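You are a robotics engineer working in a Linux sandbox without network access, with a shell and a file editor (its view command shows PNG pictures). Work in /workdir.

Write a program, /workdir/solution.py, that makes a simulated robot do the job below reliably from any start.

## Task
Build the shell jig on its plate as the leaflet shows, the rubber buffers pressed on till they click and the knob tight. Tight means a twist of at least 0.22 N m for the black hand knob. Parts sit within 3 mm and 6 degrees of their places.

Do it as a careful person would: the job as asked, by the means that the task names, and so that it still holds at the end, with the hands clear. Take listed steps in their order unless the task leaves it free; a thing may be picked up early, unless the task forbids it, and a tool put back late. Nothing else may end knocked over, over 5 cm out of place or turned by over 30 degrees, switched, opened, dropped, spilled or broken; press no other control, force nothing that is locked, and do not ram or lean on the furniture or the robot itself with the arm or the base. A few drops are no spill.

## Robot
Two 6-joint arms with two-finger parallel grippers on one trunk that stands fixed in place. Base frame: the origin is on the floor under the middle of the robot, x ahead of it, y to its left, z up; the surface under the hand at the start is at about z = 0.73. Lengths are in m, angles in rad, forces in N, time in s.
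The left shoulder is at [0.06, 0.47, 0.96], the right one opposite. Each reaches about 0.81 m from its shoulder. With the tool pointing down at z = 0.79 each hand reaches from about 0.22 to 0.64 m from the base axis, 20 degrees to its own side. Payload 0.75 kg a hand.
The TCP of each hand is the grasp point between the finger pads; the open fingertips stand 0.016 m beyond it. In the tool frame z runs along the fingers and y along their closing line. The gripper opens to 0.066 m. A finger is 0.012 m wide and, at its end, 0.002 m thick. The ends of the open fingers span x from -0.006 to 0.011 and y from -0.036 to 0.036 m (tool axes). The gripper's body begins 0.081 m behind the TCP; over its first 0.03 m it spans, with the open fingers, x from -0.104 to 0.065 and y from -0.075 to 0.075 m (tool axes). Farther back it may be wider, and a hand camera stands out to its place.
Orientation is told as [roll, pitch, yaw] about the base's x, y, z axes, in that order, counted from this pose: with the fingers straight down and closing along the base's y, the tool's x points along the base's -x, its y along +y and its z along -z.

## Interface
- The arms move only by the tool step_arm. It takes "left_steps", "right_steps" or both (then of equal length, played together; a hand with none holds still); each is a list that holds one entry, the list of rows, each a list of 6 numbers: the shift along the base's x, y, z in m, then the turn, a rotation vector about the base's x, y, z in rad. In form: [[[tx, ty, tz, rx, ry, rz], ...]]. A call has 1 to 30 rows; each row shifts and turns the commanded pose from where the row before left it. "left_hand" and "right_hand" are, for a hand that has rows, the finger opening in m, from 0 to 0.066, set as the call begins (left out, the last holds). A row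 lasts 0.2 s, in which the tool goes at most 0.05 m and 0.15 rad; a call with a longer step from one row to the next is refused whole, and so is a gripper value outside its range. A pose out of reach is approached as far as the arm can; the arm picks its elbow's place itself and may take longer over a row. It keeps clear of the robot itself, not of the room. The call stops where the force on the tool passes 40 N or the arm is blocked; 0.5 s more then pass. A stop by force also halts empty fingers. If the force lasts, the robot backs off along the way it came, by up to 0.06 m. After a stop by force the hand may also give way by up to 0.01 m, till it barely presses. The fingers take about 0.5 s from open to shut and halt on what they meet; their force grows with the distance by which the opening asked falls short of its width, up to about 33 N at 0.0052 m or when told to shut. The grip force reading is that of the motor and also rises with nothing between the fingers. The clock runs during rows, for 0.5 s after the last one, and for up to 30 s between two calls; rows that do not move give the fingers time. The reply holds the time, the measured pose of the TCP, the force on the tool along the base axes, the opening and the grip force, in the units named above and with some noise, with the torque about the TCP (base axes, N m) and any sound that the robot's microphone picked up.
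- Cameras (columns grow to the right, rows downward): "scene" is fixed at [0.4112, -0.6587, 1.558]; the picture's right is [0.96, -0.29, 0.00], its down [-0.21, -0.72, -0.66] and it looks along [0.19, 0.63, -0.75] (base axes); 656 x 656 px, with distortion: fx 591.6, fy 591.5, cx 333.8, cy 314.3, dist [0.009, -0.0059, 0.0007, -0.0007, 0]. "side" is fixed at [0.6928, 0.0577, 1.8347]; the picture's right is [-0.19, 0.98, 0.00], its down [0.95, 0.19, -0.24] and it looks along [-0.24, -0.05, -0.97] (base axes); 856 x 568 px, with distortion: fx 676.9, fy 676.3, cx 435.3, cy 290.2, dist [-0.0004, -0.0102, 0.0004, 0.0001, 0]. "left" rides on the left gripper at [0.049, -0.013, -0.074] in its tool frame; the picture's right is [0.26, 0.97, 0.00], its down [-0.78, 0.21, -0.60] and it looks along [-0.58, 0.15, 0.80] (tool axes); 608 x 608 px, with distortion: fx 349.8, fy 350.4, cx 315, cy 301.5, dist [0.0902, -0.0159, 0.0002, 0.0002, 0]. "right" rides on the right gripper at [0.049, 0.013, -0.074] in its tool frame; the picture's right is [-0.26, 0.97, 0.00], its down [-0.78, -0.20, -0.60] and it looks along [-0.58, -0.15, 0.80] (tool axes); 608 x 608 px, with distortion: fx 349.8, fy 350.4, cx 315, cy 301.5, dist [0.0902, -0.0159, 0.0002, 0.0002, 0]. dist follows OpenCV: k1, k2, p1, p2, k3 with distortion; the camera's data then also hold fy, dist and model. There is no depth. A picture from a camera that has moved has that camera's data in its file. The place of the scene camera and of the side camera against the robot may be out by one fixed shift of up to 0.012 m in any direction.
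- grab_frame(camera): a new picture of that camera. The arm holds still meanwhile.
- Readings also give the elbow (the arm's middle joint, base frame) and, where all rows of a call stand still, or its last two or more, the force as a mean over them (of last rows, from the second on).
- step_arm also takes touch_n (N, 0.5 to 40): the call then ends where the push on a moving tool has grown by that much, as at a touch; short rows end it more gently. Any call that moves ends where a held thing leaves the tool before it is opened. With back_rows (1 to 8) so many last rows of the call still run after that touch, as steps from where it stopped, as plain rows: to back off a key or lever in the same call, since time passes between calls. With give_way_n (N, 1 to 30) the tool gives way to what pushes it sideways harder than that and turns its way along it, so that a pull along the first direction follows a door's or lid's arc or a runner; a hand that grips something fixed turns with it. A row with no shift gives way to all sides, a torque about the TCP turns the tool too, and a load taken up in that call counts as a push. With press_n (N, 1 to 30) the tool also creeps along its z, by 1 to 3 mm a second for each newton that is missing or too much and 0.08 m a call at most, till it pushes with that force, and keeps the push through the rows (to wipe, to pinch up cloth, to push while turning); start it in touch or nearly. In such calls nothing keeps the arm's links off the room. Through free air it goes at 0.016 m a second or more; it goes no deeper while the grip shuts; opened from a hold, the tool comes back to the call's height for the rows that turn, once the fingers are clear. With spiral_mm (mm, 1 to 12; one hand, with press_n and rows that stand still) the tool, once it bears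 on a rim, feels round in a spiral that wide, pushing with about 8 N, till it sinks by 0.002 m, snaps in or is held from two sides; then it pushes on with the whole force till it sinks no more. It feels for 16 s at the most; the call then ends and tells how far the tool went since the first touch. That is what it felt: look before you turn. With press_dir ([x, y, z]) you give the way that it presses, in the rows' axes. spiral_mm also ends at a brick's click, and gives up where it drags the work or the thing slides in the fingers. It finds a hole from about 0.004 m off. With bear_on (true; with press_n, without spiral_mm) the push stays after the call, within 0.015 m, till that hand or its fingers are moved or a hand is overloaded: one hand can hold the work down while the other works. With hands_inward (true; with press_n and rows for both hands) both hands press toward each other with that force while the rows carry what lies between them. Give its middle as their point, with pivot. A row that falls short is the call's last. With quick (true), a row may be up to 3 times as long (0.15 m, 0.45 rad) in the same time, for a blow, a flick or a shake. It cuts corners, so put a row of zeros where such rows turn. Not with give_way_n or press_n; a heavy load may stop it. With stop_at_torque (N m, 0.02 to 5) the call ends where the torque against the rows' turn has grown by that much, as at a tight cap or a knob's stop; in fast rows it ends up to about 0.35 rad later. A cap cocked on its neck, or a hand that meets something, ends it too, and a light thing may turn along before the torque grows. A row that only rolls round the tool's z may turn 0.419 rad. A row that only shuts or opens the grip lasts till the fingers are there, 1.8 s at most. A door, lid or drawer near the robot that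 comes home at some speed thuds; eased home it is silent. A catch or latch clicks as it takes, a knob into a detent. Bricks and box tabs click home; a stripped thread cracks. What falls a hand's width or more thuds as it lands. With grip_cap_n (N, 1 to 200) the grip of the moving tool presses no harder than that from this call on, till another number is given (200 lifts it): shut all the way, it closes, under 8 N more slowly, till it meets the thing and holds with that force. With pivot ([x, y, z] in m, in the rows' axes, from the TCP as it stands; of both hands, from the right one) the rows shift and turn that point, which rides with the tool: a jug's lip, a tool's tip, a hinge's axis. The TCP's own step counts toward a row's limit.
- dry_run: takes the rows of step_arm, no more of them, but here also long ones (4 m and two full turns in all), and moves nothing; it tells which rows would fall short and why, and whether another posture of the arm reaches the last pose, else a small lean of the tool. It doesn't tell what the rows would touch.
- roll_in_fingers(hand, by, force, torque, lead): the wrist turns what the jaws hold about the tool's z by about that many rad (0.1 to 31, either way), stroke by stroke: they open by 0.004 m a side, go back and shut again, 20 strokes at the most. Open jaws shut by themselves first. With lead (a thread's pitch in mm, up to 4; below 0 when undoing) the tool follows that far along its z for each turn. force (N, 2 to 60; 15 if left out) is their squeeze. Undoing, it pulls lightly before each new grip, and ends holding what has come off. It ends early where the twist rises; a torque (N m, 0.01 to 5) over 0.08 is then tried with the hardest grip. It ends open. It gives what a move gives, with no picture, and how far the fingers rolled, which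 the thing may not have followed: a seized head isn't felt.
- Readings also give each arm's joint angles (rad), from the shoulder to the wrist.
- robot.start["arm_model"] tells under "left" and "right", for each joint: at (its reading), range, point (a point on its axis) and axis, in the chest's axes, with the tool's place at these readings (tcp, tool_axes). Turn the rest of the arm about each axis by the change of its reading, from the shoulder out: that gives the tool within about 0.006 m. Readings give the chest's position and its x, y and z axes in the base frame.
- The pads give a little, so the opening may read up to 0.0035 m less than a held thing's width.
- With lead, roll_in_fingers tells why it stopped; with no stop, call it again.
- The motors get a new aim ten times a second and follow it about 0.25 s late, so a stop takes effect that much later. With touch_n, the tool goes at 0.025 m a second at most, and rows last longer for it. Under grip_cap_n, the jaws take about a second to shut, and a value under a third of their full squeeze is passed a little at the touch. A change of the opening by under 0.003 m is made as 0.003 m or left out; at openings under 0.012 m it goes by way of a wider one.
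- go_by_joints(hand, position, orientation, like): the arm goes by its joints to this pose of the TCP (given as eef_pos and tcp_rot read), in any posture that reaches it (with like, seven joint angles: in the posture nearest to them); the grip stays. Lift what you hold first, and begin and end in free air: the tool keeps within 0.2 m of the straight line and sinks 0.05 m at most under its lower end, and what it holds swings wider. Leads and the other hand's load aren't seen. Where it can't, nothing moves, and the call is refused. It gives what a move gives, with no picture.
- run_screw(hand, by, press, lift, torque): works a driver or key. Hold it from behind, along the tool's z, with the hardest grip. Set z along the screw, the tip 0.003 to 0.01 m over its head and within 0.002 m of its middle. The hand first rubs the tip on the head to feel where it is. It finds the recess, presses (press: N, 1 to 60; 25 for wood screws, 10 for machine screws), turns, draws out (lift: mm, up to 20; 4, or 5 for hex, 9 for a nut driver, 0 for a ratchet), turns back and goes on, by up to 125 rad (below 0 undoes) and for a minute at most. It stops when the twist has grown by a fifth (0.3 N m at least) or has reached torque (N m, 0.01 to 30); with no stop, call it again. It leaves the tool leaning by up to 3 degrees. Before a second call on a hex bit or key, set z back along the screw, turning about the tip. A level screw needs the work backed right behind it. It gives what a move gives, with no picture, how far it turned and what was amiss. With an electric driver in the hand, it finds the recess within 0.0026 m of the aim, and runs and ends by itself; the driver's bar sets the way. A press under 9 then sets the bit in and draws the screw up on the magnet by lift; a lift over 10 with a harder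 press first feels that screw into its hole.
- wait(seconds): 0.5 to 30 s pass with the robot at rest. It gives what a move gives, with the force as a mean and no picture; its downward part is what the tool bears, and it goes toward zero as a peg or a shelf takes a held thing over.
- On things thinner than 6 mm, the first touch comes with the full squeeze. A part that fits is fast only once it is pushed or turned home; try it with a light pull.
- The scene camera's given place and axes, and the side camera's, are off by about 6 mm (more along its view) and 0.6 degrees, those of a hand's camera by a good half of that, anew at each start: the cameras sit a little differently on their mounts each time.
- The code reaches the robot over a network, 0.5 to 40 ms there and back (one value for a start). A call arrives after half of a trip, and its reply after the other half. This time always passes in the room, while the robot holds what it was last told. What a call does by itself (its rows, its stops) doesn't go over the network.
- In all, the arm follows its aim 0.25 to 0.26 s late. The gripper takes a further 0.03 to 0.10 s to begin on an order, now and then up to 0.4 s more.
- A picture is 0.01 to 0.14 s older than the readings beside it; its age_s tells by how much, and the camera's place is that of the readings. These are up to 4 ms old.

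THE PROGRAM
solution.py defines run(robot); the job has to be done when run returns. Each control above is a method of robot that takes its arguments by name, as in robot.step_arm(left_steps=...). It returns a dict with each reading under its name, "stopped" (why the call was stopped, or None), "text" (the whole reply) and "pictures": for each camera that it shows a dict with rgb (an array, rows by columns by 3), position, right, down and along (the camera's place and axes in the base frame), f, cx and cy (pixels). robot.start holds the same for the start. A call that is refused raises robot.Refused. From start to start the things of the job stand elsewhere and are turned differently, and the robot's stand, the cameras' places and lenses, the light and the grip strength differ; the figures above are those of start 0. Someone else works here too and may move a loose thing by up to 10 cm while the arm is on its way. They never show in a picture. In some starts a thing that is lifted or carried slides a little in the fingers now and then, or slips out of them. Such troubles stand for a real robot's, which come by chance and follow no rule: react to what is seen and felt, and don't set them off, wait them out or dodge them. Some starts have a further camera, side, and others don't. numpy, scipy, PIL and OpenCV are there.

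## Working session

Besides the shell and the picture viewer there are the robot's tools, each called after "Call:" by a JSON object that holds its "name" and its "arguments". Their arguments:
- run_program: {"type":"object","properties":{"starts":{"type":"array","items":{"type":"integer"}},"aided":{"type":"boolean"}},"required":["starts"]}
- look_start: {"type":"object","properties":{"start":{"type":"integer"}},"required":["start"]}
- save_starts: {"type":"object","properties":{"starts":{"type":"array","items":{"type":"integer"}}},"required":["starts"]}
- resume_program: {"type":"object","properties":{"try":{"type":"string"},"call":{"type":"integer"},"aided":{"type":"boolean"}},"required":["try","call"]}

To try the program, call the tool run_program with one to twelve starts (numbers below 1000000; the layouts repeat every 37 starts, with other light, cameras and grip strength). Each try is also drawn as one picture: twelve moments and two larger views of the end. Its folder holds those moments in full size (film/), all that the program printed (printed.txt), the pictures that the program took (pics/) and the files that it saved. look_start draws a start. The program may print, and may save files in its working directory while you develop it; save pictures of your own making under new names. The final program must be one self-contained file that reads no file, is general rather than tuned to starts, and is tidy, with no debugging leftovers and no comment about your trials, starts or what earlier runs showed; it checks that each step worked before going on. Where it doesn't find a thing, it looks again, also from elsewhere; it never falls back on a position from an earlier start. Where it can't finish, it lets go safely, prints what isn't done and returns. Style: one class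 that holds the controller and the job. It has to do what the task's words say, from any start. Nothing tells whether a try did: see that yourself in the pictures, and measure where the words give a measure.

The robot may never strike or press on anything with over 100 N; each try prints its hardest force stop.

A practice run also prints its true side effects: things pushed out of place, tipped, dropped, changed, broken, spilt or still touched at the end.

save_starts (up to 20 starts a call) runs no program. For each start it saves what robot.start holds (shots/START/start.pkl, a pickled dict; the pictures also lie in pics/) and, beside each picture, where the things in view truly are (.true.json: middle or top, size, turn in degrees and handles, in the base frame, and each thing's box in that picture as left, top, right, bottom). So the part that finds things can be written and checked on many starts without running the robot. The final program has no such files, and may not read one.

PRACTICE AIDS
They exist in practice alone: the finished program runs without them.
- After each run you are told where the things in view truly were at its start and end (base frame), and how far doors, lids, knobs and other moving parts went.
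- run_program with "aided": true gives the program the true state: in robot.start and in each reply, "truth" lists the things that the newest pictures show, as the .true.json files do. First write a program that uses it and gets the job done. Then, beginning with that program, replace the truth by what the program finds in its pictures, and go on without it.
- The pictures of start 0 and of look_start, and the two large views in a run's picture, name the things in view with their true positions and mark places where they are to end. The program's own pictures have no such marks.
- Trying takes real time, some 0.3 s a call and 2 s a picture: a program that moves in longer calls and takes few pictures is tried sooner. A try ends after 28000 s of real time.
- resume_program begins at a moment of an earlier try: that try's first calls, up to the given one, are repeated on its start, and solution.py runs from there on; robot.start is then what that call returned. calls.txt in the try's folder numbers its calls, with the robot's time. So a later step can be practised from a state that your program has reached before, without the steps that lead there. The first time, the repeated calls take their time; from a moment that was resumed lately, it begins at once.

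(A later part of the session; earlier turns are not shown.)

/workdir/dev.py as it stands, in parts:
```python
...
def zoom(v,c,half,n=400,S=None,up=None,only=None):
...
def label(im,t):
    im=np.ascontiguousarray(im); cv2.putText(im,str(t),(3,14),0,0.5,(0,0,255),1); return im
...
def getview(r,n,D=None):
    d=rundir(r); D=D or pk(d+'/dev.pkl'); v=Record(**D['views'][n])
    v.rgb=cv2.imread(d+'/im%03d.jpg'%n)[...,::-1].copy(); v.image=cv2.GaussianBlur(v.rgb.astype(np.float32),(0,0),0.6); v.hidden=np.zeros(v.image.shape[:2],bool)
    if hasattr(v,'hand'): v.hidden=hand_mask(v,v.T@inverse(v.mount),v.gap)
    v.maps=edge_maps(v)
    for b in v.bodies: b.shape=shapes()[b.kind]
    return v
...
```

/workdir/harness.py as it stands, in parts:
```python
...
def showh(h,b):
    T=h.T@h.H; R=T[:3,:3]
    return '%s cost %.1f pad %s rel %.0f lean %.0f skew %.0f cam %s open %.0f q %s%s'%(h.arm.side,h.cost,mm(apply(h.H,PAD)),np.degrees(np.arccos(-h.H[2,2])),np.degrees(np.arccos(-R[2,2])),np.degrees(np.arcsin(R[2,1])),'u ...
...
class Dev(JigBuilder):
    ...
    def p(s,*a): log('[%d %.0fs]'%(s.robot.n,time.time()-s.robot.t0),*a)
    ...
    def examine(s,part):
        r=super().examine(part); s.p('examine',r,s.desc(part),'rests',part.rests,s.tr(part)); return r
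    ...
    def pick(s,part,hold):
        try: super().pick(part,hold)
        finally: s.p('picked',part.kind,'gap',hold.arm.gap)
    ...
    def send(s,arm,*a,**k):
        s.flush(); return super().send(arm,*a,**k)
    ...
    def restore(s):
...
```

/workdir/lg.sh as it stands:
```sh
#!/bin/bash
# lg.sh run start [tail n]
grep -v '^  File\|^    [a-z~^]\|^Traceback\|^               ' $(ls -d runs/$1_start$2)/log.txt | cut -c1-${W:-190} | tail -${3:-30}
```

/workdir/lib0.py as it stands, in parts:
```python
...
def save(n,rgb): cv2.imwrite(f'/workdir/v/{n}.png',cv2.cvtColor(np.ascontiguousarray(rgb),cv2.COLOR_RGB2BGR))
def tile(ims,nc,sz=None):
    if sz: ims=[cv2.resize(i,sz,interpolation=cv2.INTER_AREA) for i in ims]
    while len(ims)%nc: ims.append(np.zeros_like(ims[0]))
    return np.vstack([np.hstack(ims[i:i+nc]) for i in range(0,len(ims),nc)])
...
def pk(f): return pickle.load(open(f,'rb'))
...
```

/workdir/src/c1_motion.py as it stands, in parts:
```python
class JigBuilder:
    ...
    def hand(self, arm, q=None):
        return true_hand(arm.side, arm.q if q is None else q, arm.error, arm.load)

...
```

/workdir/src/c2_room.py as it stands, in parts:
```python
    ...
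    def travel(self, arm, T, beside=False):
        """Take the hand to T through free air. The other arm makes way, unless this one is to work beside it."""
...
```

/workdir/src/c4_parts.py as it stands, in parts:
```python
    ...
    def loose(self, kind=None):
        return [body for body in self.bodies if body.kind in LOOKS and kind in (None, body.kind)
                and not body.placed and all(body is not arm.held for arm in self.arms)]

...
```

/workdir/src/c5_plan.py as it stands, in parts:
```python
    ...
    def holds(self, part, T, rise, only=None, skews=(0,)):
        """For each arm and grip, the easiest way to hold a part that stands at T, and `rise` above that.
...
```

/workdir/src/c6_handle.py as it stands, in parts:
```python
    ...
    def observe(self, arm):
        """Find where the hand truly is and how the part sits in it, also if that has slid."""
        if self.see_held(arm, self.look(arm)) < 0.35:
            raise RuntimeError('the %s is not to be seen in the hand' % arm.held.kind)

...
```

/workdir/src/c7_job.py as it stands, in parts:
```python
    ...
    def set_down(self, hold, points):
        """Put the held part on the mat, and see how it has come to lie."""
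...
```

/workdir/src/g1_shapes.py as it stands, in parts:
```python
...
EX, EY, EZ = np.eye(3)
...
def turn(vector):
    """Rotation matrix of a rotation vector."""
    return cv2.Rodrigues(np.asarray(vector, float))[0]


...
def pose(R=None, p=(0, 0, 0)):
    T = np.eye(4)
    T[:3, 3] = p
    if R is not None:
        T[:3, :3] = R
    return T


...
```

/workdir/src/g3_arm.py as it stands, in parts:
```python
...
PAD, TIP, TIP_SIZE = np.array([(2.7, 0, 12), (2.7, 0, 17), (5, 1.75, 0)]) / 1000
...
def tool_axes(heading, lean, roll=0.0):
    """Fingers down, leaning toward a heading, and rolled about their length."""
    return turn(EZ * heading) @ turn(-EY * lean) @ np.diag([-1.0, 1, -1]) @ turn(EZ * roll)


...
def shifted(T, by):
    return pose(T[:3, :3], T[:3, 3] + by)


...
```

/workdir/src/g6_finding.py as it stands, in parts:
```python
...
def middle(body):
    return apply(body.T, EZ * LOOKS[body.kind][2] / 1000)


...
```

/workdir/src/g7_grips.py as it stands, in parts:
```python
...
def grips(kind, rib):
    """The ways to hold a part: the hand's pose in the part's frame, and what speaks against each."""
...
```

```bash
cd /workdir; W=170 ./lg.sh 020 2 150 | grep -v "look \|arrive" | head -90
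```

```text
restore 0.002474831488348192
[0 1s] === PLACE 9 buffer [56.0 0.0 72.1]
[3 17s] examine True buffer [133.8 1.5 8.2] tilt 0 rests True TRUE [134.0 1.0 8.0] tilt 0
[3 19s] !!! TROUBLE there is no way to get at the buffer
[3 19s] === PLACE 5 buffer [56.0 0.0 94.9]
[7 44s] examine True buffer [-66.8 -248.1 8.4] tilt 0 rests True TRUE [-68.0 -248.0 8.0] tilt 0
[7 73s] PLAN 18s buffer [-66.8 -248.1 8.4] tilt 0 
     take right cost 2.0 pad [0.0 0.0 10.0] rel 24 lean 24 skew 0 cam under open 32 q [ 0.79  0.72  1.58 -0.5   0.82  1.69] 
     put  right cost 2.4 pad [0.0 0.0 10.0] rel 24 lean 24 skew 0 cam under open 32 q [ 1.01  0.94  1.12  0.08  0.66 -0.05] at [-140.0 -10.0 0.0] tilt 0
[10 105s]   follow True [-0.5 -0.5 1.2 -1.0 -0.5 -0.2] buffer [-67.9 -248.6 8.1] tilt 0 TRUE [-68.0 -248.0 8.0] tilt 0
[14 115s] picked buffer gap 0.0172
[16 125s]   held 0.63 grip [-0.6 -15.8 0.4 -1.7 -0.3 2.6] buffer [-141.9 -9.7 27.7] tilt 1 TRUE [-143.0 -12.0 29.0] tilt 0
[21 139s]     push 1.0 moved [-7.6 4.5 -0.2 -0.8 -1.7 -2.8] F [-5.1, -7.9, 5.6] gap 0.0172
[21 139s]   lower to -1.0 True calls 2 off [-7.0 3.2 -1.6 -1.1 -0.6 -0.6]
[25 148s]   follow True [0.6 -0.2 -0.4 -1.9 -2.3 -0.2] buffer [-142.7 -13.2 8.3] tilt 0 TRUE [-142.0 -13.0 8.0] tilt 0
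[25 156s] PLAN 8s buffer [-142.7 -13.2 8.3] tilt 0 
     take left cost 2.2 pad [0.0 0.0 10.0] rel 27 lean 27 skew 0 cam under open 32 q [-1.09  0.72  1.61  0.71  0.66 -1.67] 
     put  left cost 5.4 pad [0.0 0.0 10.0] rel 27 lean 27 skew -0 cam under open 32 q [-0.77  0.93  0.76  0.39  1.09 -0.95] perch at [56.7 0.1 115.4] tilt 0
[29 171s]   follow True [0.1 -0.6 -0.3 0.1 -0.1 -0.2] buffer [-142.6 -13.3 8.1] tilt 0 TRUE [-142.0 -13.0 8.0] tilt 0
[33 180s] picked buffer gap 0.0168
[35 190s]   held 0.68 grip [1.5 -18.4 -0.6 -2.8 0.3 2.6] buffer [62.6 3.3 139.9] tilt 0 TRUE [60.0 2.0 142.0] tilt 1
[38 201s]   lower to 0.0 True calls 1 off [-6.9 -5.8 1.3 1.8 -0.8 1.0]
[40 207s]     push 2.5 moved [9.3 10.4 -1.3 -1.4 0.9 -7.0] F [-2.1, 2.8, 6.5] gap 0.0183
[40 207s]   lower to -1.0 True calls 2 off [-0.1 1.7 -0.7 1.3 0.4 -5.4]
[44 219s]   follow True [-15.2 149.7 -21.6 -3.2 -0.0 -3.5] buffer [54.8 0.2 120.2] tilt 9 TRUE [56.0 -0.0 120.0] tilt 0
[44 219s] !!! TROUBLE the buffer sits beside its place
[44 219s] === PLACE 7 buffer [56.0 0.0 72.1]
[48 237s] examine True buffer [4.2 -291.6 8.4] tilt 0 rests True TRUE [4.0 -291.0 8.0] tilt 0
[48 251s] PLAN 7s buffer [4.2 -291.6 8.4] tilt 0 
     take right cost 1.9 pad [0.0 0.0 10.0] rel 24 lean 24 skew 0 cam under open 32 q [ 0.59  0.72  1.57 -0.46  0.61  1.16] 
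     put  right cost 15.1 pad [0.0 0.0 10.0] rel 24 lean 34 skew 24 cam under open 32 q [0.72 1.08 0.58 0.07 0.89 0.81] perch at [56.0 -62.8 93.0] tilt 24
[51 269s]   follow True [-0.1 -0.5 1.2 0.6 -0.2 -0.1] buffer [4.8 -291.8 8.3] tilt 0 TRUE [4.0 -291.0 8.0] tilt 0
[55 279s] picked buffer gap 0.0168
[57 289s]   held 0.60 grip [-0.8 -10.7 0.3 -1.6 -0.3 2.6] buffer [58.7 -65.1 122.0] tilt 24 TRUE [56.0 -65.0 124.0] tilt 24
[61 307s]   lower to 0.0 True calls 1 off [11.1 -8.4 -2.0 1.4 -0.5 0.4]
[62 310s]   lower to -1.0 True calls 1 off [11.4 -7.4 -0.8 1.6 -0.2 0.6]
[66 320s]   follow False [0.0 0.0 0.0 0.0 0.0 0.0] buffer [56.0 -62.8 101.5] tilt 0 TRUE [55.0 -68.0 100.0] tilt 36
[66 320s] !!! TROUBLE the buffer is not at its place
```

```bash
cd /workdir && cat > t.py <<'E'
from dev import *
r='runs/020_start2'; D=pk(r+'/dev.pkl'); ims=[]
for n in (3,6,7,10,11):
    v=getview(r,n,D); B=v.bodies[0].T
    b=min([x for x in v.bodies if x.kind=='buffer'],key=lambda x:np.linalg.norm(middle(x)-v.T[:3,3]))
    ims.append(label(zoom(v,middle(b),0.03,380,v.bodies,up=-v.T[:3,1]*-1),n))
save('a',tile(ims,5))
E
python3 t.py
```

```text
(no output)
```

View /workdir/v/a.png

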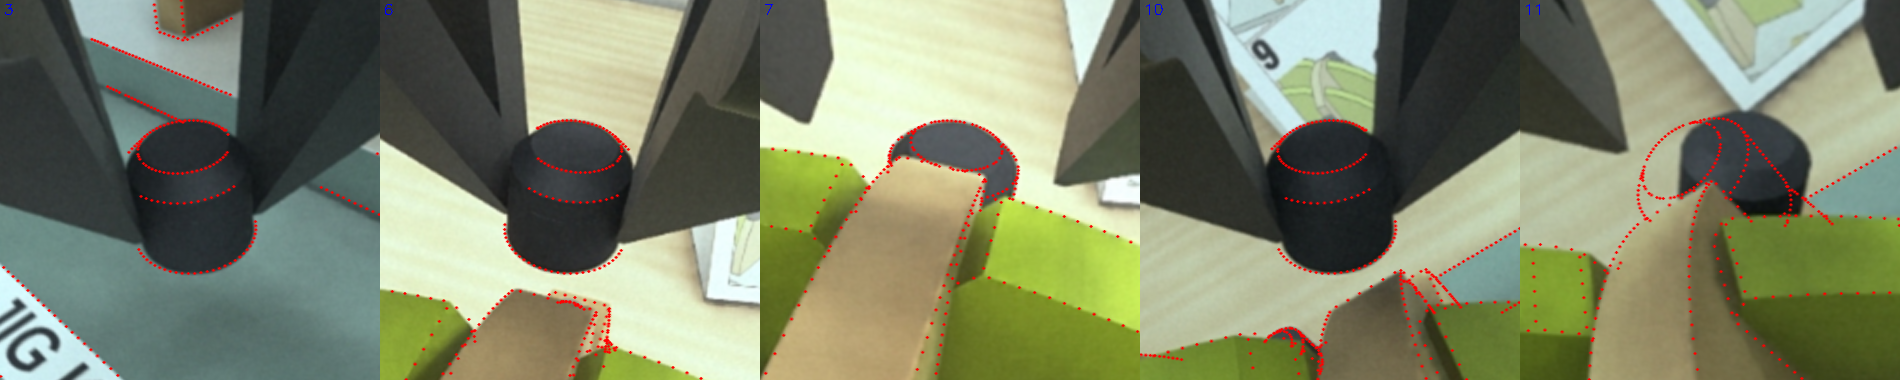

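```bash
cd /workdir && cat > e7.py <<'E'
def main(b):
    b.restore(); arm=b.right
    bufs=sorted([p for p in b.loose('buffer') if middle(p)[0]<0.64],key=lambda p:np.linalg.norm(middle(p)-(0.5,-0.2,0.75)))
    for part,(w,delta,cap) in zip(bufs[:3]*2,((12,4,8),(20,3.5,8),(24,3,14),(16,4,33),(0,8,5),(0,8,12))):
        b.examine(part); w=np.radians(w); lean=np.radians(24)
        R=turn(EX*w)@tool_axes(0,lean,0); zm=14-delta-10*np.sin(w)
        pad=np.array([0,delta*np.tan(w)/2-5*np.sin(w),zm+5*np.cos(w)/np.cos(lean)])/1000
        H=pose(R,pad-R@PAD); b.grips['buffer']=[Record(H=H,cost=0)]
        hs=b.holds(part,part.T,0.04); hold=min(hs.values(),key=lambda h:h.cost); arm=hold.arm
        b.p('=== w',np.degrees(w),'cap',cap,showh(hold,b))
        b.send(arm,[],pause=1,grip_cap_n=cap)
        b.pick(part,hold); b.p('force',b.reading[arm.side+'_gripper_force'])
        b.observe(arm)
        T=b.hand(arm); b.travel(arm,shifted(T,(-0.03,0,0.1))); b.robot.wait(seconds=10); b.travel(arm,T); b.p('gap',arm.gap); b.observe(arm)
        b.set_down(arm.source,np.zeros((1,3)))
E
./build.py e7.py runs/018_start0/ck_p4.pkl runs/018_start2/ck_p4.pkl
```

```text
1778 lines
```

Call:
{"name": "resume_program", "arguments": {"try": "018_start2", "call": 164, "aided": true}}

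```text
start 2: the program ran to its end; ended at 514 s after 37 calls; force stops 0; side effects: jig pad5 is still touched; picture: runs/021_start2/film.png
truly, at the start (base frame, m): long rib middle [0.51, 0.468, 0.812], turned 0.0 degrees; long rib middle [0.51, 0.425, 0.812], turned 0.0 degrees; low cross rib middle [0.51, 0.382, 0.8], turned 0.0 degrees; tall cross rib middle [0.51, 0.339, 0.809], turned 0.0 degrees; low cross rib middle [0.51, 0.296, 0.8], turned 0.0 degrees; stop post middle [0.642, -0.335, 0.75], turned -169.0 degrees; heel pin middle [0.398, -0.13, 0.761], turned 144.0 degrees; brass sleeve middle [0.382, -0.003, 0.751], turned -132.0 degrees; clamp strap middle [0.375, -0.288, 0.748], turned 98.0 degrees; rubber buffer middle [0.452, -0.168, 0.75], turned -112.0 degrees; rubber buffer middle [0.654, 0.081, 0.75], turned -112.0 degrees; rubber buffer middle [0.524, -0.211, 0.75], turned 12.0 degrees; rubber buffer middle [0.347, -0.057, 0.75], turned 13.0 degrees; rubber buffer middle [0.383, -0.096, 0.75], turned -91.0 degrees; rubber buffer middle [0.582, -0.228, 0.75], turned 45.0 degrees; black hand knob middle [0.531, -0.299, 0.754], turned 18.0 degrees
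truly, at the end (base frame, m): long rib middle [0.496, 0.08, 0.817], turned -90.0 degrees; long rib middle [0.544, 0.08, 0.817], turned 90.0 degrees; low cross rib middle [0.521, 0.141, 0.816], turned 0.0 degrees; tall cross rib middle [0.52, 0.079, 0.824], turned 0.0 degrees; low cross rib middle [0.52, 0.018, 0.815], turned -1.0 degrees; stop post middle [0.642, -0.335, 0.75], turned -169.0 degrees; heel pin middle [0.398, -0.13, 0.761], turned 144.0 degrees; brass sleeve middle [0.382, -0.003, 0.751], turned -132.0 degrees; clamp strap middle [0.375, -0.288, 0.748], turned 98.0 degrees; rubber buffer middle [0.452, -0.168, 0.75], turned -112.0 degrees; rubber buffer middle [0.654, 0.081, 0.75], turned -112.0 degrees; rubber buffer middle [0.522, -0.213, 0.75], turned 16.0 degrees; rubber buffer middle [0.347, -0.057, 0.75], turned 12.0 degrees; rubber buffer middle [0.383, -0.096, 0.75], turned -91.0 degrees; rubber buffer middle [0.583, -0.226, 0.778], turned 47.0 degrees; black hand knob middle [0.531, -0.299, 0.754], turned 18.0 degrees
EXC RuntimeError('the buffer is not to be seen in the hand')
real 148 s, of it robot 130 s, calls 37, pictures 9, sim 514 s
```

```bash
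cd /workdir; W=150 ./lg.sh 021 2 150 | grep -v "look \|arrive\|examine\|follow\|lower\|push" | head -60
```

```text
restore 0.002474831488348192
[3 14s] === w 12.000000000000002 cap 8 right cost 2.4 pad [0.0 -0.6 13.3] rel 27 lean 27 skew 12 cam under open 32 q [ 0.34  0.73  1.55  0.69  0.67 -0
[12 46s] picked buffer gap 0.0191
[12 46s] force 6.5
[13 48s]   held 0.58 grip [-2.2 -9.3 1.2 -1.9 0.1 2.5] buffer [7.2 -290.3 37.1] tilt 1 TRUE [5.0 -292.0 39.0] tilt 4
[16 74s] gap 0.0191
[17 77s]   held 0.59 grip [-4.2 1.4 2.1 -0.1 -0.0 0.1] buffer [5.8 -290.0 37.6] tilt 1 TRUE [4.0 -292.0 39.0] tilt 4
[19 83s]   held 0.59 grip [-0.1 -0.7 0.0 0.0 -0.0 0.0] buffer [5.4 -289.8 29.4] tilt 0 TRUE [3.0 -291.0 31.0] tilt 4
[28 115s] === w 20.0 cap 8 right cost 5.9 pad [0.0 -1.1 12.2] rel 31 lean 31 skew 20 cam under open 27 q [ 0.26  0.84  1.37  0.75  0.7  -0.67]
[36 145s] picked buffer gap 0.0187
[36 145s] force 6.3
[37 148s]   held 0.24 grip [0.0 0.0 0.0 0.0 0.0 0.0] buffer [62.1 -308.0 38.3] tilt 0 TRUE [63.0 -306.0 36.0] tilt 17
         ~~~~^^^
RuntimeError: the buffer is not to be seen in the hand
```

```bash
cd /workdir && ls && wc -l src/*.py && cat build.py && cat src/head.py src/g1_shapes.py
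```

```text
G.pkl
a1.py
a2.py
a3.py
a4.py
b1.py
b2.py
b3.py
ba.py
ba2.py
ba3.py
base.py
build.py
cams.pkl
cams2.pkl
cams7.pkl
dev.py
e1.py
e2.py
e3.py
e4.py
e5.py
e6.py
e7.py
fing.pkl
harness.py
kin.py
l1.txt
l2.txt
lg.sh
lib0.py
m1.py
m2.py
meas.py
p1.py
p2.py
p3.py
p4.py
pics
r1.pkl
r2.pkl
runs
sh.py
shots
solution.py
sp.py
src
start0
t.py
v
  144 src/c1_motion.py
  108 src/c2_room.py
  103 src/c3_look.py
  169 src/c4_parts.py
  137 src/c5_plan.py
  117 src/c6_handle.py
  114 src/c7_job.py
  136 src/g1_shapes.py
  193 src/g2_view.py
  111 src/g3_arm.py
  144 src/g4_things.py
    9 src/g5_const.py
   77 src/g6_finding.py
   82 src/g7_grips.py
    9 src/head.py
 1653 total
#!/usr/bin/env python3
import sys,glob,os,base64,zlib
os.chdir('/workdir')
def core(): return ''.join(open(f).read() for f in ['src/head.py']+sorted(glob.glob('src/g*.py'))+sorted(glob.glob('src/c*.py')))
if __name__=='__main__':
    s=core()
    if len(sys.argv)>1: s+='\n\n'+open('harness.py').read()+'\n'+open(sys.argv[1]).read()+'\nCKS=%r\n'%[base64.b64encode(zlib.compress(open(f,'rb').read())).decode() for f in sys.argv[2:]]
    else: s+=open('src/tail.py').read()
    open('solution.py','w').write(s); compile(s,'solution.py','exec'); print(len(s.splitlines()),'lines')
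from itertools import product
from types import SimpleNamespace as Record

import cv2
import numpy as np
from scipy import ndimage
from scipy.spatial import cKDTree
from scipy.spatial.transform import Rotation

# ---------------------------------------------------------------- small geometry
EX, EY, EZ = np.eye(3)
STILL = np.eye(4)


def turn(vector):
    """Rotation matrix of a rotation vector."""
    return cv2.Rodrigues(np.asarray(vector, float))[0]


def turn_between(new, old):
    """Rotation vector that takes the axes `old` to the axes `new`."""
    return Rotation.from_matrix(new @ old.T).as_rotvec()


def unit(v):
    return v / np.maximum(np.linalg.norm(v, axis=-1, keepdims=True), 1e-12)


def wrap(angle):
    return (angle + np.pi) % (2 * np.pi) - np.pi


def pose(R=None, p=(0, 0, 0)):
    T = np.eye(4)
    T[:3, 3] = p
    if R is not None:
        T[:3, :3] = R
    return T


def inverse(T):
    return pose(T[:3, :3].T, -T[:3, :3].T @ T[:3, 3])


def apply(T, points):
    return np.asarray(points, float) @ T[:3, :3].T + T[:3, 3]


def nudged(T, twist, about=None):
    """T turned by twist[:3] about a point (its origin by default) and shifted by twist[3:]."""
    about = T[:3, 3] if about is None else about
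    R = turn(twist[:3])
    return pose(R @ T[:3, :3], about + R @ (T[:3, 3] - about) + twist[3:])


def twist_between(new, old):
    return np.r_[turn_between(new[:3, :3], old[:3, :3]), new[:3, 3] - old[:3, 3]]


# ---------------------------------------------------------------- shapes (drawn in mm)
def ring(outline, z):
    return np.c_[np.asarray(outline, float), np.full(len(outline), float(z))]


def circle(r, x=0, y=0, n=32):
    a = np.arange(n) * 2 * np.pi / n
    return np.c_[x + r * np.cos(a), y + r * np.sin(a)]


def oblong(x0, x1, y0, y1, r=0):
    if not r:
        return np.array([(x1, y1), (x0, y1), (x0, y0), (x1, y0)], float)
    a = np.linspace(0, np.pi / 2, 6)
    middles = oblong(x0 + r, x1 - r, y0 + r, y1 - r)
    return np.vstack([m + r * np.c_[np.cos(a + k * np.pi / 2), np.sin(a + k * np.pi / 2)]
                      for k, m in enumerate(middles)])


def slab(outline, z0, z1):
    return [ring(outline, z0), ring(outline, z1)]


def lathe(profile, x=0, y=0):
    return [ring(circle(r, x, y), z) for r, z in profile]


def loft_edges(rings, step):
    """Points on the edges of a surface through rings, with tangents and both faces' normals."""
    rings = np.array(rings)
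    along = np.roll(rings, -1, axis=1) - rings
    across = np.diff(rings, axis=0)
    faces = unit(np.cross(along[:-1] + along[1:], across))
    up = np.tile(EZ, (1, rings.shape[1], 1))
    rising = np.sign(across[:, 0, 2]) if len(rings) > 1 else [-1, 1]
    capped = np.concatenate([-up * rising[0], faces, up * rising[-1]])
    start, span, one, two = (np.concatenate([a.reshape(-1, 3), b.reshape(-1, 3)]) for a, b in (
        (rings, rings[:-1]), (along, across), (capped[:-1], faces), (capped[1:], np.roll(faces, 1, axis=1))))
    length = np.linalg.norm(span, axis=1)
    count = np.floor(length / step + 0.9173).astype(int)
    k = np.repeat(np.arange(len(count)), count)
    share = (np.arange(len(k)) - np.repeat(np.cumsum(count) - count, count) + 0.5) / count[k]
    sharp = ((one * two).sum(1) < 0.9) | (len(rings) == 1)
    return start[k] + share[:, None] * span[k], unit(span[k]), one[k], two[k], sharp[k], length[k] / count[k]


def voxels(lofts, size):
    """The solid that the lofts enclose, as a grid that stays a little inside its surface."""
    points = np.vstack([r for rings in lofts for r in rings])
    low, high = points.min(0) - 2 * size, points.max(0) + 2 * size
    nx, ny, nz = np.ceil((high - low) / size).astype(int)
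    grid = np.zeros((nz, ny, nx), np.uint8)
    for k in range(nz):
        z = low[2] + (k + 0.5) * size
        for rings in lofts:
            for a, b in zip(rings, rings[1:]):
                if (a[0, 2] < z) != (b[0, 2] < z):
                    cut = a + (b - a) * (z - a[0, 2]) / (b[0, 2] - a[0, 2])
                    corners = np.round(((cut[:, :2] - low[:2]) / size - 0.5) * 16).astype(np.int32)
                    grid[k] ^= cv2.fillPoly(np.zeros((ny, nx), np.uint8), [corners], 1, shift=4)
        grid[k] = cv2.erode(grid[k], np.ones((3, 3), np.uint8))
    grid[1:-1] &= grid[2:] & grid[:-2]
    return Record(grid=grid > 0, low=low / 1000, high=high / 1000, size=size / 1000)


def thinned(points, size):
    cells = np.round(points / size).astype(np.int64)
    return points[np.unique(cells @ (1 << 40, 1 << 20, 1), return_index=True)[1]]


def shape(*pieces):
    """Edges, solids and skin of a thing. A piece is (lofts, frame, edge step, voxel size or None)."""
    edges, solids, skin = [], [], []
    for lofts, frame, step, size in pieces:
        R = frame[:3, :3]
        for rings in lofts:
            point, tangent, one, two, sharp, length = loft_edges(rings, step)
            edges.append((apply(frame, point / 1000), tangent @ R.T, one @ R.T, two @ R.T, sharp, length / 1000))
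        if size:
            solid = voxels(lofts, size)
            cells = np.argwhere(solid.grid & ~ndimage.binary_erosion(solid.grid))[:, ::-1]
            solids.append((frame, solid))
            skin.append(apply(frame, solid.low + (cells + 0.5) * solid.size))
    point, tangent, one, two, sharp, length = (np.concatenate(c) for c in zip(*edges))
    return Record(point=point, tangent=tangent, one=one, two=two, sharp=sharp, length=length, solids=solids,
                  skin=thinned(np.vstack([point] + skin), 0.0007), outline=thinned(point, 0.003))
```

```bash
cd /workdir && cat src/g2_view.py src/g3_arm.py
```

```text
# ---------------------------------------------------------------- pictures
def make_view(picture):
    axes = np.array([picture['right'], picture['down'], picture['along']], float).T
    image = cv2.GaussianBlur(np.asarray(picture['rgb'], np.float32), (0, 0), 0.6)
    return Record(T=pose(Rotation.from_matrix(axes).as_matrix(), picture['position']), image=image,
                  f=np.array([picture['f'], picture.get('fy', picture['f'])]),
                  centre=np.array([picture['cx'], picture['cy']]),
                  dist=np.array(picture.get('dist', np.zeros(5)), float),
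                  hidden=np.zeros(image.shape[:2], bool))


def project(view, points):
    local = (points - view.T[:3, 3]) @ view.T[:3, :3]
    depth = np.maximum(local[:, 2], 1e-3)
    x, y = local[:, 0] / depth, local[:, 1] / depth
    k1, k2, p1, p2 = view.dist[:4]
    r2 = np.minimum(x * x + y * y, 2.5)
    gain = 1 + k1 * r2 + k2 * r2 * r2
    return np.c_[x * gain + 2 * p1 * x * y + p2 * (r2 + 2 * x * x),
                 y * gain + 2 * p2 * x * y + p1 * (r2 + 2 * y * y)] * view.f + view.centre


def rays(view, pixels):
    matrix = np.array([[view.f[0], 0, view.centre[0]], [0, view.f[1], view.centre[1]], [0, 0, 1]])
    flat = cv2.undistortPoints(np.asarray(pixels, float).reshape(-1, 1, 2), matrix, view.dist).reshape(-1, 2)
    return unit(np.c_[flat, np.ones(len(flat))] @ view.T[:3, :3].T)


def on_level(view, pixels, z):
    """Where the rays through the pixels meet the level z."""
    way = rays(view, pixels)
    return view.T[:3, 3] + way * ((z - view.T[2, 3]) / np.minimum(way[:, 2], -1e-3))[:, None]


def in_sight(view, pixels):
    height, width = view.hidden.shape
    inside = ((pixels > 3) & (pixels < (width - 4, height - 4))).all(1)
    u, v = np.clip(pixels + 0.5, 0, (width - 1, height - 1)).astype(int).T
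    return inside & ~view.hidden[v, u]


def covered(eye, points, bodies):
    """Which of the points lie behind one of the bodies, seen from the eye."""
    result = np.zeros(len(points), bool)
    for body in bodies:
        for frame, solid in body.shape.solids:
            into = inverse(body.T @ frame)
            start = apply(into, points)
            way = apply(into, eye) - start
            far = np.linalg.norm(way, axis=1)
            way = way / far[:, None] + 1e-9
            a, b = (solid.low - start) / way, (solid.high - start) / way
            enter = np.maximum(np.minimum(a, b).max(1), 0.0007)
            leave = np.minimum(np.maximum(a, b).min(1), far)
            k = np.nonzero((leave > enter) & ~result)[0]
            if len(k):
                t = enter[k, None] + (leave - enter)[k, None] * np.linspace(0.01, 0.99, 24) ** 1.3
                cell = ((start[k, None] + t[..., None] * way[k, None] - solid.low) / solid.size).astype(int)
                cell = np.clip(cell, 0, np.array(solid.grid.shape[::-1]) - 1)
                result[k] = solid.grid[cell[..., 2], cell[..., 1], cell[..., 0]].any(1)
    return result


def visible_edges(view, body, bodies, spacing=3.0):
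    """Indices of evenly spread edge points of the body that the view should show."""
    s = body.shape
    eye = apply(inverse(body.T), view.T[:3, 3])
    sight = eye - s.point
    one, two = (s.one * sight).sum(1) > 0, (s.two * sight).sum(1) > 0
    k = np.nonzero((one != two) | (s.sharp & one))[0]
    points = apply(body.T, s.point[k])
    pixels = project(view, points)
    keep = in_sight(view, pixels) & ((points - view.T[:3, 3]) @ view.T[:3, 2] > 0.015)
    k, points, pixels = k[keep], points[keep], pixels[keep]
    onward = project(view, points + (s.tangent[k] * s.length[k, None]) @ body.T[:3, :3].T)
    count = np.floor(np.cumsum(np.minimum(np.linalg.norm(onward - pixels, axis=1) / spacing, 1)) + 0.5)
    keep = np.diff(count, prepend=0) > 0
    k, points = k[keep], points[keep]
    return k[~covered(view.T[:3, 3], points, bodies)]


def match_edges(view, points, tangents, sigma):
    """For each edge point: how far off (px) the likeliest edge of the picture runs, how that
    changes as the point moves (px per m), and how far the match can be trusted."""
    pixels = project(view, points)
    along = unit(project(view, points + 1e-4 * tangents) - pixels)
    normal = np.c_[-along[:, 1], along[:, 0]]
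    reach = int(np.ceil(2.5 * sigma))
    offsets = np.arange(-reach - 1.5, reach + 2)
    lines = []
    for side in (-1.5, 0, 1.5):
        at = (pixels[:, None] + side * along[:, None] + offsets[:, None] * normal[:, None]).astype(np.float32)
        lines.append(cv2.remap(view.image, at[..., 0], at[..., 1], cv2.INTER_LINEAR, borderMode=cv2.BORDER_REPLICATE))
    profile = sum(lines) / 3
    step = np.linalg.norm(np.diff(profile, axis=1), axis=2)
    a, b, c = step[:, :-2], step[:, 1:-1], step[:, 2:]
    slant = np.linalg.norm(lines[2] - lines[0], axis=2)
    slant = (slant[:, 1:-2] + slant[:, 2:-1]) / 6
    strength = np.maximum(b - 1.5 * slant, 0) * ((b > a) & (b >= c) & (b > 3.5))
    off = np.arange(-reach, reach + 1) + np.clip(0.5 * (a - c) / np.minimum(a - 2 * b + c, -1e-6), -0.5, 0.5)
    weight = (strength / (strength + 8)) ** 2 * np.exp(-0.5 * (off / sigma) ** 2)
    best = np.arange(len(points)), weight.argmax(1)
    off = off[best]
    trust = weight[best] / (weight.sum(1) + 0.1) * in_sight(view, pixels + off[:, None] * normal)
    slope = np.stack([((project(view, points + 1e-5 * e) - pixels) * normal).sum(1) for e in np.eye(3)], 1) / 1e-5
    return off, slope, trust


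def edge_points(view, movers, bodies, spacing=3.0):
    picks = [(body, visible_edges(view, body, bodies, spacing)) for body in movers]
    return (np.vstack([apply(body.T, body.shape.point[k]) for body, k in picks]),
            np.vstack([body.shape.tangent[k] @ body.T[:3, :3].T for body, k in picks]))


def as_if_moved(view, motion):
    """The view in which things look as if they had made the motion."""
    return Record(**{**vars(view), 'T': inverse(motion) @ view.T})


def align(view, movers, bodies, centre, spread, reach, motion=STILL):
    """The motion that lays the movers' edges on the picture's. `spread` is its covariance beforehand,
    as a twist about `centre`; `reach` is how far (px) edges are sought at first."""
    stiffness = np.linalg.inv(spread)
    coarse = np.geomspace(max(reach, 1.2), 1.2, 2 + int(4 * np.log(max(reach, 1.2))))
    for sigmas in (coarse, (1.2, 0.8, 0.8)):
        points, tangents = edge_points(as_if_moved(view, motion), movers, bodies)
        if len(points) < 8:
            return Record(motion=STILL, spread=spread, score=0.0, count=0)
        for sigma in sigmas:
            off, slope, trust = match_edges(as_if_moved(view, motion), points, tangents, sigma)
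            rows = np.c_[np.cross(points - centre, slope), slope]
            weight = trust / ((2.5 * sigma) ** 2 + (slope ** 2).sum(1) * 0.0005 ** 2)
            known = stiffness + rows.T @ (rows * weight[:, None])
            twist = twist_between(motion @ pose(p=centre), pose(p=centre))
            motion = motion @ nudged(STILL, np.linalg.solve(known, rows.T @ (weight * off) - stiffness @ twist), centre)
    return Record(motion=motion, spread=np.linalg.inv(known), score=trust.mean(), count=len(points))


def edge_maps(view):
    """For twelve directions, how near each pixel is to an edge across that direction."""
    smooth = cv2.GaussianBlur(view.image, (0, 0), 1.0)
    gx, gy = cv2.Sobel(smooth, cv2.CV_32F, 1, 0) / 8, cv2.Sobel(smooth, cv2.CV_32F, 0, 1) / 8
    maps = []
    for a in np.arange(12) * np.pi / 12:
        across = np.linalg.norm(gx * np.cos(a) + gy * np.sin(a), axis=2)
        edge = np.maximum(across - 2 * np.linalg.norm(gy * np.cos(a) - gx * np.sin(a), axis=2), 0)
        edge = cv2.dilate(edge / (edge + 4) * ~view.hidden, np.ones((5, 5)))
        maps.append(np.pad(cv2.GaussianBlur(edge, (0, 0), 2.5), 1))
    return np.array(maps)


def edge_directions(view, points, tangents):
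    """The pixels of edge points, and which of the twelve edge maps belongs to each."""
    pixels = project(view, points)
    along = project(view, points + 1e-4 * tangents) - pixels
    return pixels, np.round(np.arctan2(along[:, 0], -along[:, 1]) * 12 / np.pi).astype(int) % 12


def nearness(maps, pixels, direction):
    u, v = np.clip(pixels + 1.5, 0, np.array(maps.shape[:0:-1]) - 1).astype(int).transpose(2, 0, 1)
    return maps[direction, v, u]


def search(view, movers, bodies, centre, spread, tries):
    """Like `align`, for a motion that may be large: the likeliest of many are followed up."""
    points, tangents = edge_points(view, movers, bodies, 12 if len(movers) > 1 else 6)
    if len(points) < 4:
        return Record(motion=STILL, spread=spread, score=0.0, count=0)
    direction = edge_directions(view, points, tangents)[1]
    twists = np.random.default_rng(0).multivariate_normal(np.zeros(6), 1.5 * spread, tries)
    scores = []
    for some in np.array_split(twists, tries // 500):
        moved = (points - centre) @ Rotation.from_rotvec(some[:, :3]).as_matrix().transpose(0, 2, 1)
        pixels = project(view, (moved + centre + some[:, None, 3:]).reshape(-1, 3)).reshape(len(some), -1, 2)
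        scores.append(nearness(view.maps, pixels, direction).sum(1))
    fits = [align(view, movers, bodies, centre, spread, 7, nudged(STILL, twists[k], centre))
            for k in np.argsort(-np.concatenate(scores))[:6]]
    return max(fits, key=lambda fit: fit.score ** 2 * fit.count)


def find_again(view, body, bodies, centre, usual, unusual, starts=(STILL,)):
    """The motion of a body within its usual spread, unless one fits clearly better that lies within the
    unusual spread around one of the `starts`. Also tells whether that is so."""
    near = align(view, [body], bodies, centre, usual, 6)
    best, bar = near, max(near.score + 0.04, 0.4)
    for start in starts:
        moved = Record(**{**vars(body), 'T': start @ body.T})
        far = search(view, [moved], [moved if other is body else other for other in bodies], apply(start, centre), unusual, 4000)
        if far.score > bar and far.count > 0.5 * near.count:
            best, bar = Record(**{**vars(far), 'motion': far.motion @ start}), far.score
    return best, best is not near


# ---------------------------------------------------------------- the arms
SHOULDER = {'left': np.array([0.06, 0.47, 0.96]), 'right': np.array([0.06, -0.47, 0.96])}
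MIRROR = {'left': np.array([-1, 1, 1, -1, 1, -1]), 'right': np.ones(6)}
AXES = np.array([EZ, EY, EY, EZ, EY, EZ])
LINKS = np.array([(0, 0, 0), (0, 0, 0), (0.0595, 0, 0.3), (0, 0, 0.3), (0, 0, 0), (0, 0, 0)])
UPPER_ARM, FOREARM, WRIST_TO_TCP = np.linalg.norm(LINKS[2]), LINKS[3, 2], 0.1997
PAD, TIP, TIP_SIZE = np.array([(2.7, 0, 12), (2.7, 0, 17), (5, 1.75, 0)]) / 1000

# What is unknown of an arm: where its joints read zero, how they sag, where its base and its hand sit,
# and a small rest that changes from move to move.
ZERO, SAG, BASE, TOOL, REST = np.s_[:6], np.s_[6:12], np.s_[12:15], np.s_[15:21], np.s_[21:]
ERROR_SPREAD = np.r_[0.025, 0.02, 0.02, [0.05] * 3, 0, [0.002] * 2, [0.008] * 3, [0.012] * 3, [0.008] * 3, [0.001] * 3,
                     [0.001] * 3, [0.0005] * 3]


def chain(side, q):
    """The TCP's pose, and each joint's axis and place, at the joint angles q."""
    R, p, axes, places = np.eye(3), SHOULDER[side], [], []
    for angle, axis, link in zip(q, AXES, LINKS):
        p = p + R @ link
        R = R @ turn(axis * angle)
        axes.append(R @ axis)
        places.append(p)
    return pose(R, p + WRIST_TO_TCP * R[:, 2]), np.array(axes), np.array(places)


def joints_for(side, T):
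    """Joint angles that bring the TCP to T, or as near as the stretched arm gets."""
    x, y, z = T[:3, 3] - WRIST_TO_TCP * T[:3, 2] - SHOULDER[side]
    far = (x * x + y * y + z * z - UPPER_ARM ** 2 - FOREARM ** 2) / (2 * UPPER_ARM * FOREARM)
    bend, kink = np.arccos(np.clip(far, -1, 1)), np.arctan2(LINKS[2, 0], LINKS[2, 2])
    waist = np.arctan2(y, x)
    lift = np.arctan2(np.hypot(x, y), z) - np.arctan2(FOREARM * np.sin(bend), UPPER_ARM + FOREARM * np.cos(bend))
    R = (turn(EZ * waist) @ turn(EY * (lift + bend))).T @ T[:3, :3]
    return np.array([waist, lift - kink, bend + kink, np.arctan2(R[1, 2], R[0, 2]),
                     np.arccos(np.clip(R[2, 2], -1, 1)), np.arctan2(R[2, 1], -R[2, 0])])


def torques(side, q, point, force):
    """The joint torques that push with a force at a point."""
    _, axes, places = chain(side, q)
    return np.cross(axes, point - places) @ force


def weight_torques(side, q, load=0.0):
    """The joint torques that carry the arm and a load (kg) in its hand."""
    T, axes, places = chain(side, q)
    masses = ((places[1:3].mean(0), 0.8, 2), (places[2:4].mean(0), 0.75, 3),
              (apply(T, (-0.025, 0, -0.11)), 0.75, 6), (apply(T, (0, 0, 0.05)), load, 6))
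    return sum(9.81 * mass * np.cross(axes, at - places)[:, 2] * (np.arange(6) < borne_by)
               for at, mass, borne_by in masses)


def true_hand(side, q, error, load=0.0):
    """Where the hand truly is when the joints read q."""
    T = chain(side, q + error[ZERO] - error[SAG] * weight_torques(side, q, load))[0]
    T = T @ nudged(np.eye(4), error[TOOL] + error[REST])
    return pose(T[:3, :3], T[:3, 3] + error[BASE])


def joints_to_read(side, T, error, load=0.0):
    """What the joints read when the hand truly is at T."""
    T = pose(T[:3, :3], T[:3, 3] - error[BASE]) @ inverse(nudged(np.eye(4), error[TOOL] + error[REST]))
    q = joints_for(side, T) - error[ZERO]
    return q + error[SAG] * weight_torques(side, q, load)


def error_slopes(side, q, error, load, about):
    """How the hand turns about a point and shifts with each of the arm's errors."""
    T, axes, places = chain(side, q + error[ZERO])
    about = about - error[BASE]
    joints = np.c_[axes, np.cross(axes, about - places)]
    own = T[:3, :3].T
    tool = np.r_[np.c_[own, np.cross(own, about - T[:3, 3])], np.c_[0 * own, own]]
    return np.r_[joints, -joints * weight_torques(side, q, load)[:, None], np.eye(6)[3:], tool, tool].T


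LOWEST = np.array([-1.9, -1.6, 0.36, -2.7, 0.3, -2.85])
HIGHEST = np.array([1.9, 1.15, 2.75, 2.7, 2.05, 2.85])
STIFFNESS = np.array([45, 125, 100, 20, 55, 15])
# A joint sags under the weight that it carries, and trails its aim by its friction (rad, rad per N m).
DROOP = np.array([0, 0.0029, 0.0023, 0.011, 0.005, 0.02])
FRICTION = np.array([0.0028, 0.0045, 0.007, 0.003, 0.003, 0.003])
LOAD_FRICTION = np.array([0, 0.0015, 0, 0, 0, 0])


def usual_lag(side, q, way, load):
    own, carried = weight_torques(side, q), weight_torques(side, q, load)
    return way * (FRICTION + LOAD_FRICTION * np.abs(carried)) + DROOP * own + (carried - own) / STIFFNESS


def tool_axes(heading, lean, roll=0.0):
    """Fingers down, leaning toward a heading, and rolled about their length."""
    return turn(EZ * heading) @ turn(-EY * lean) @ np.diag([-1.0, 1, -1]) @ turn(EZ * roll)


def heading_to(side, point):
    return np.arctan2(*(point - SHOULDER[side])[1::-1])


def shifted(T, by):
    return pose(T[:3, :3], T[:3, 3] + by)


def between(start, end, step):
    """Poses along the straight way from start (left out) to end."""
    twist = twist_between(end, start)
    count = int(np.ceil(max(np.linalg.norm(twist[3:]), 0.2 * np.linalg.norm(twist[:3]), 1e-9) / step))
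    return [nudged(start, twist * k / count) for k in range(1, count + 1)]
```

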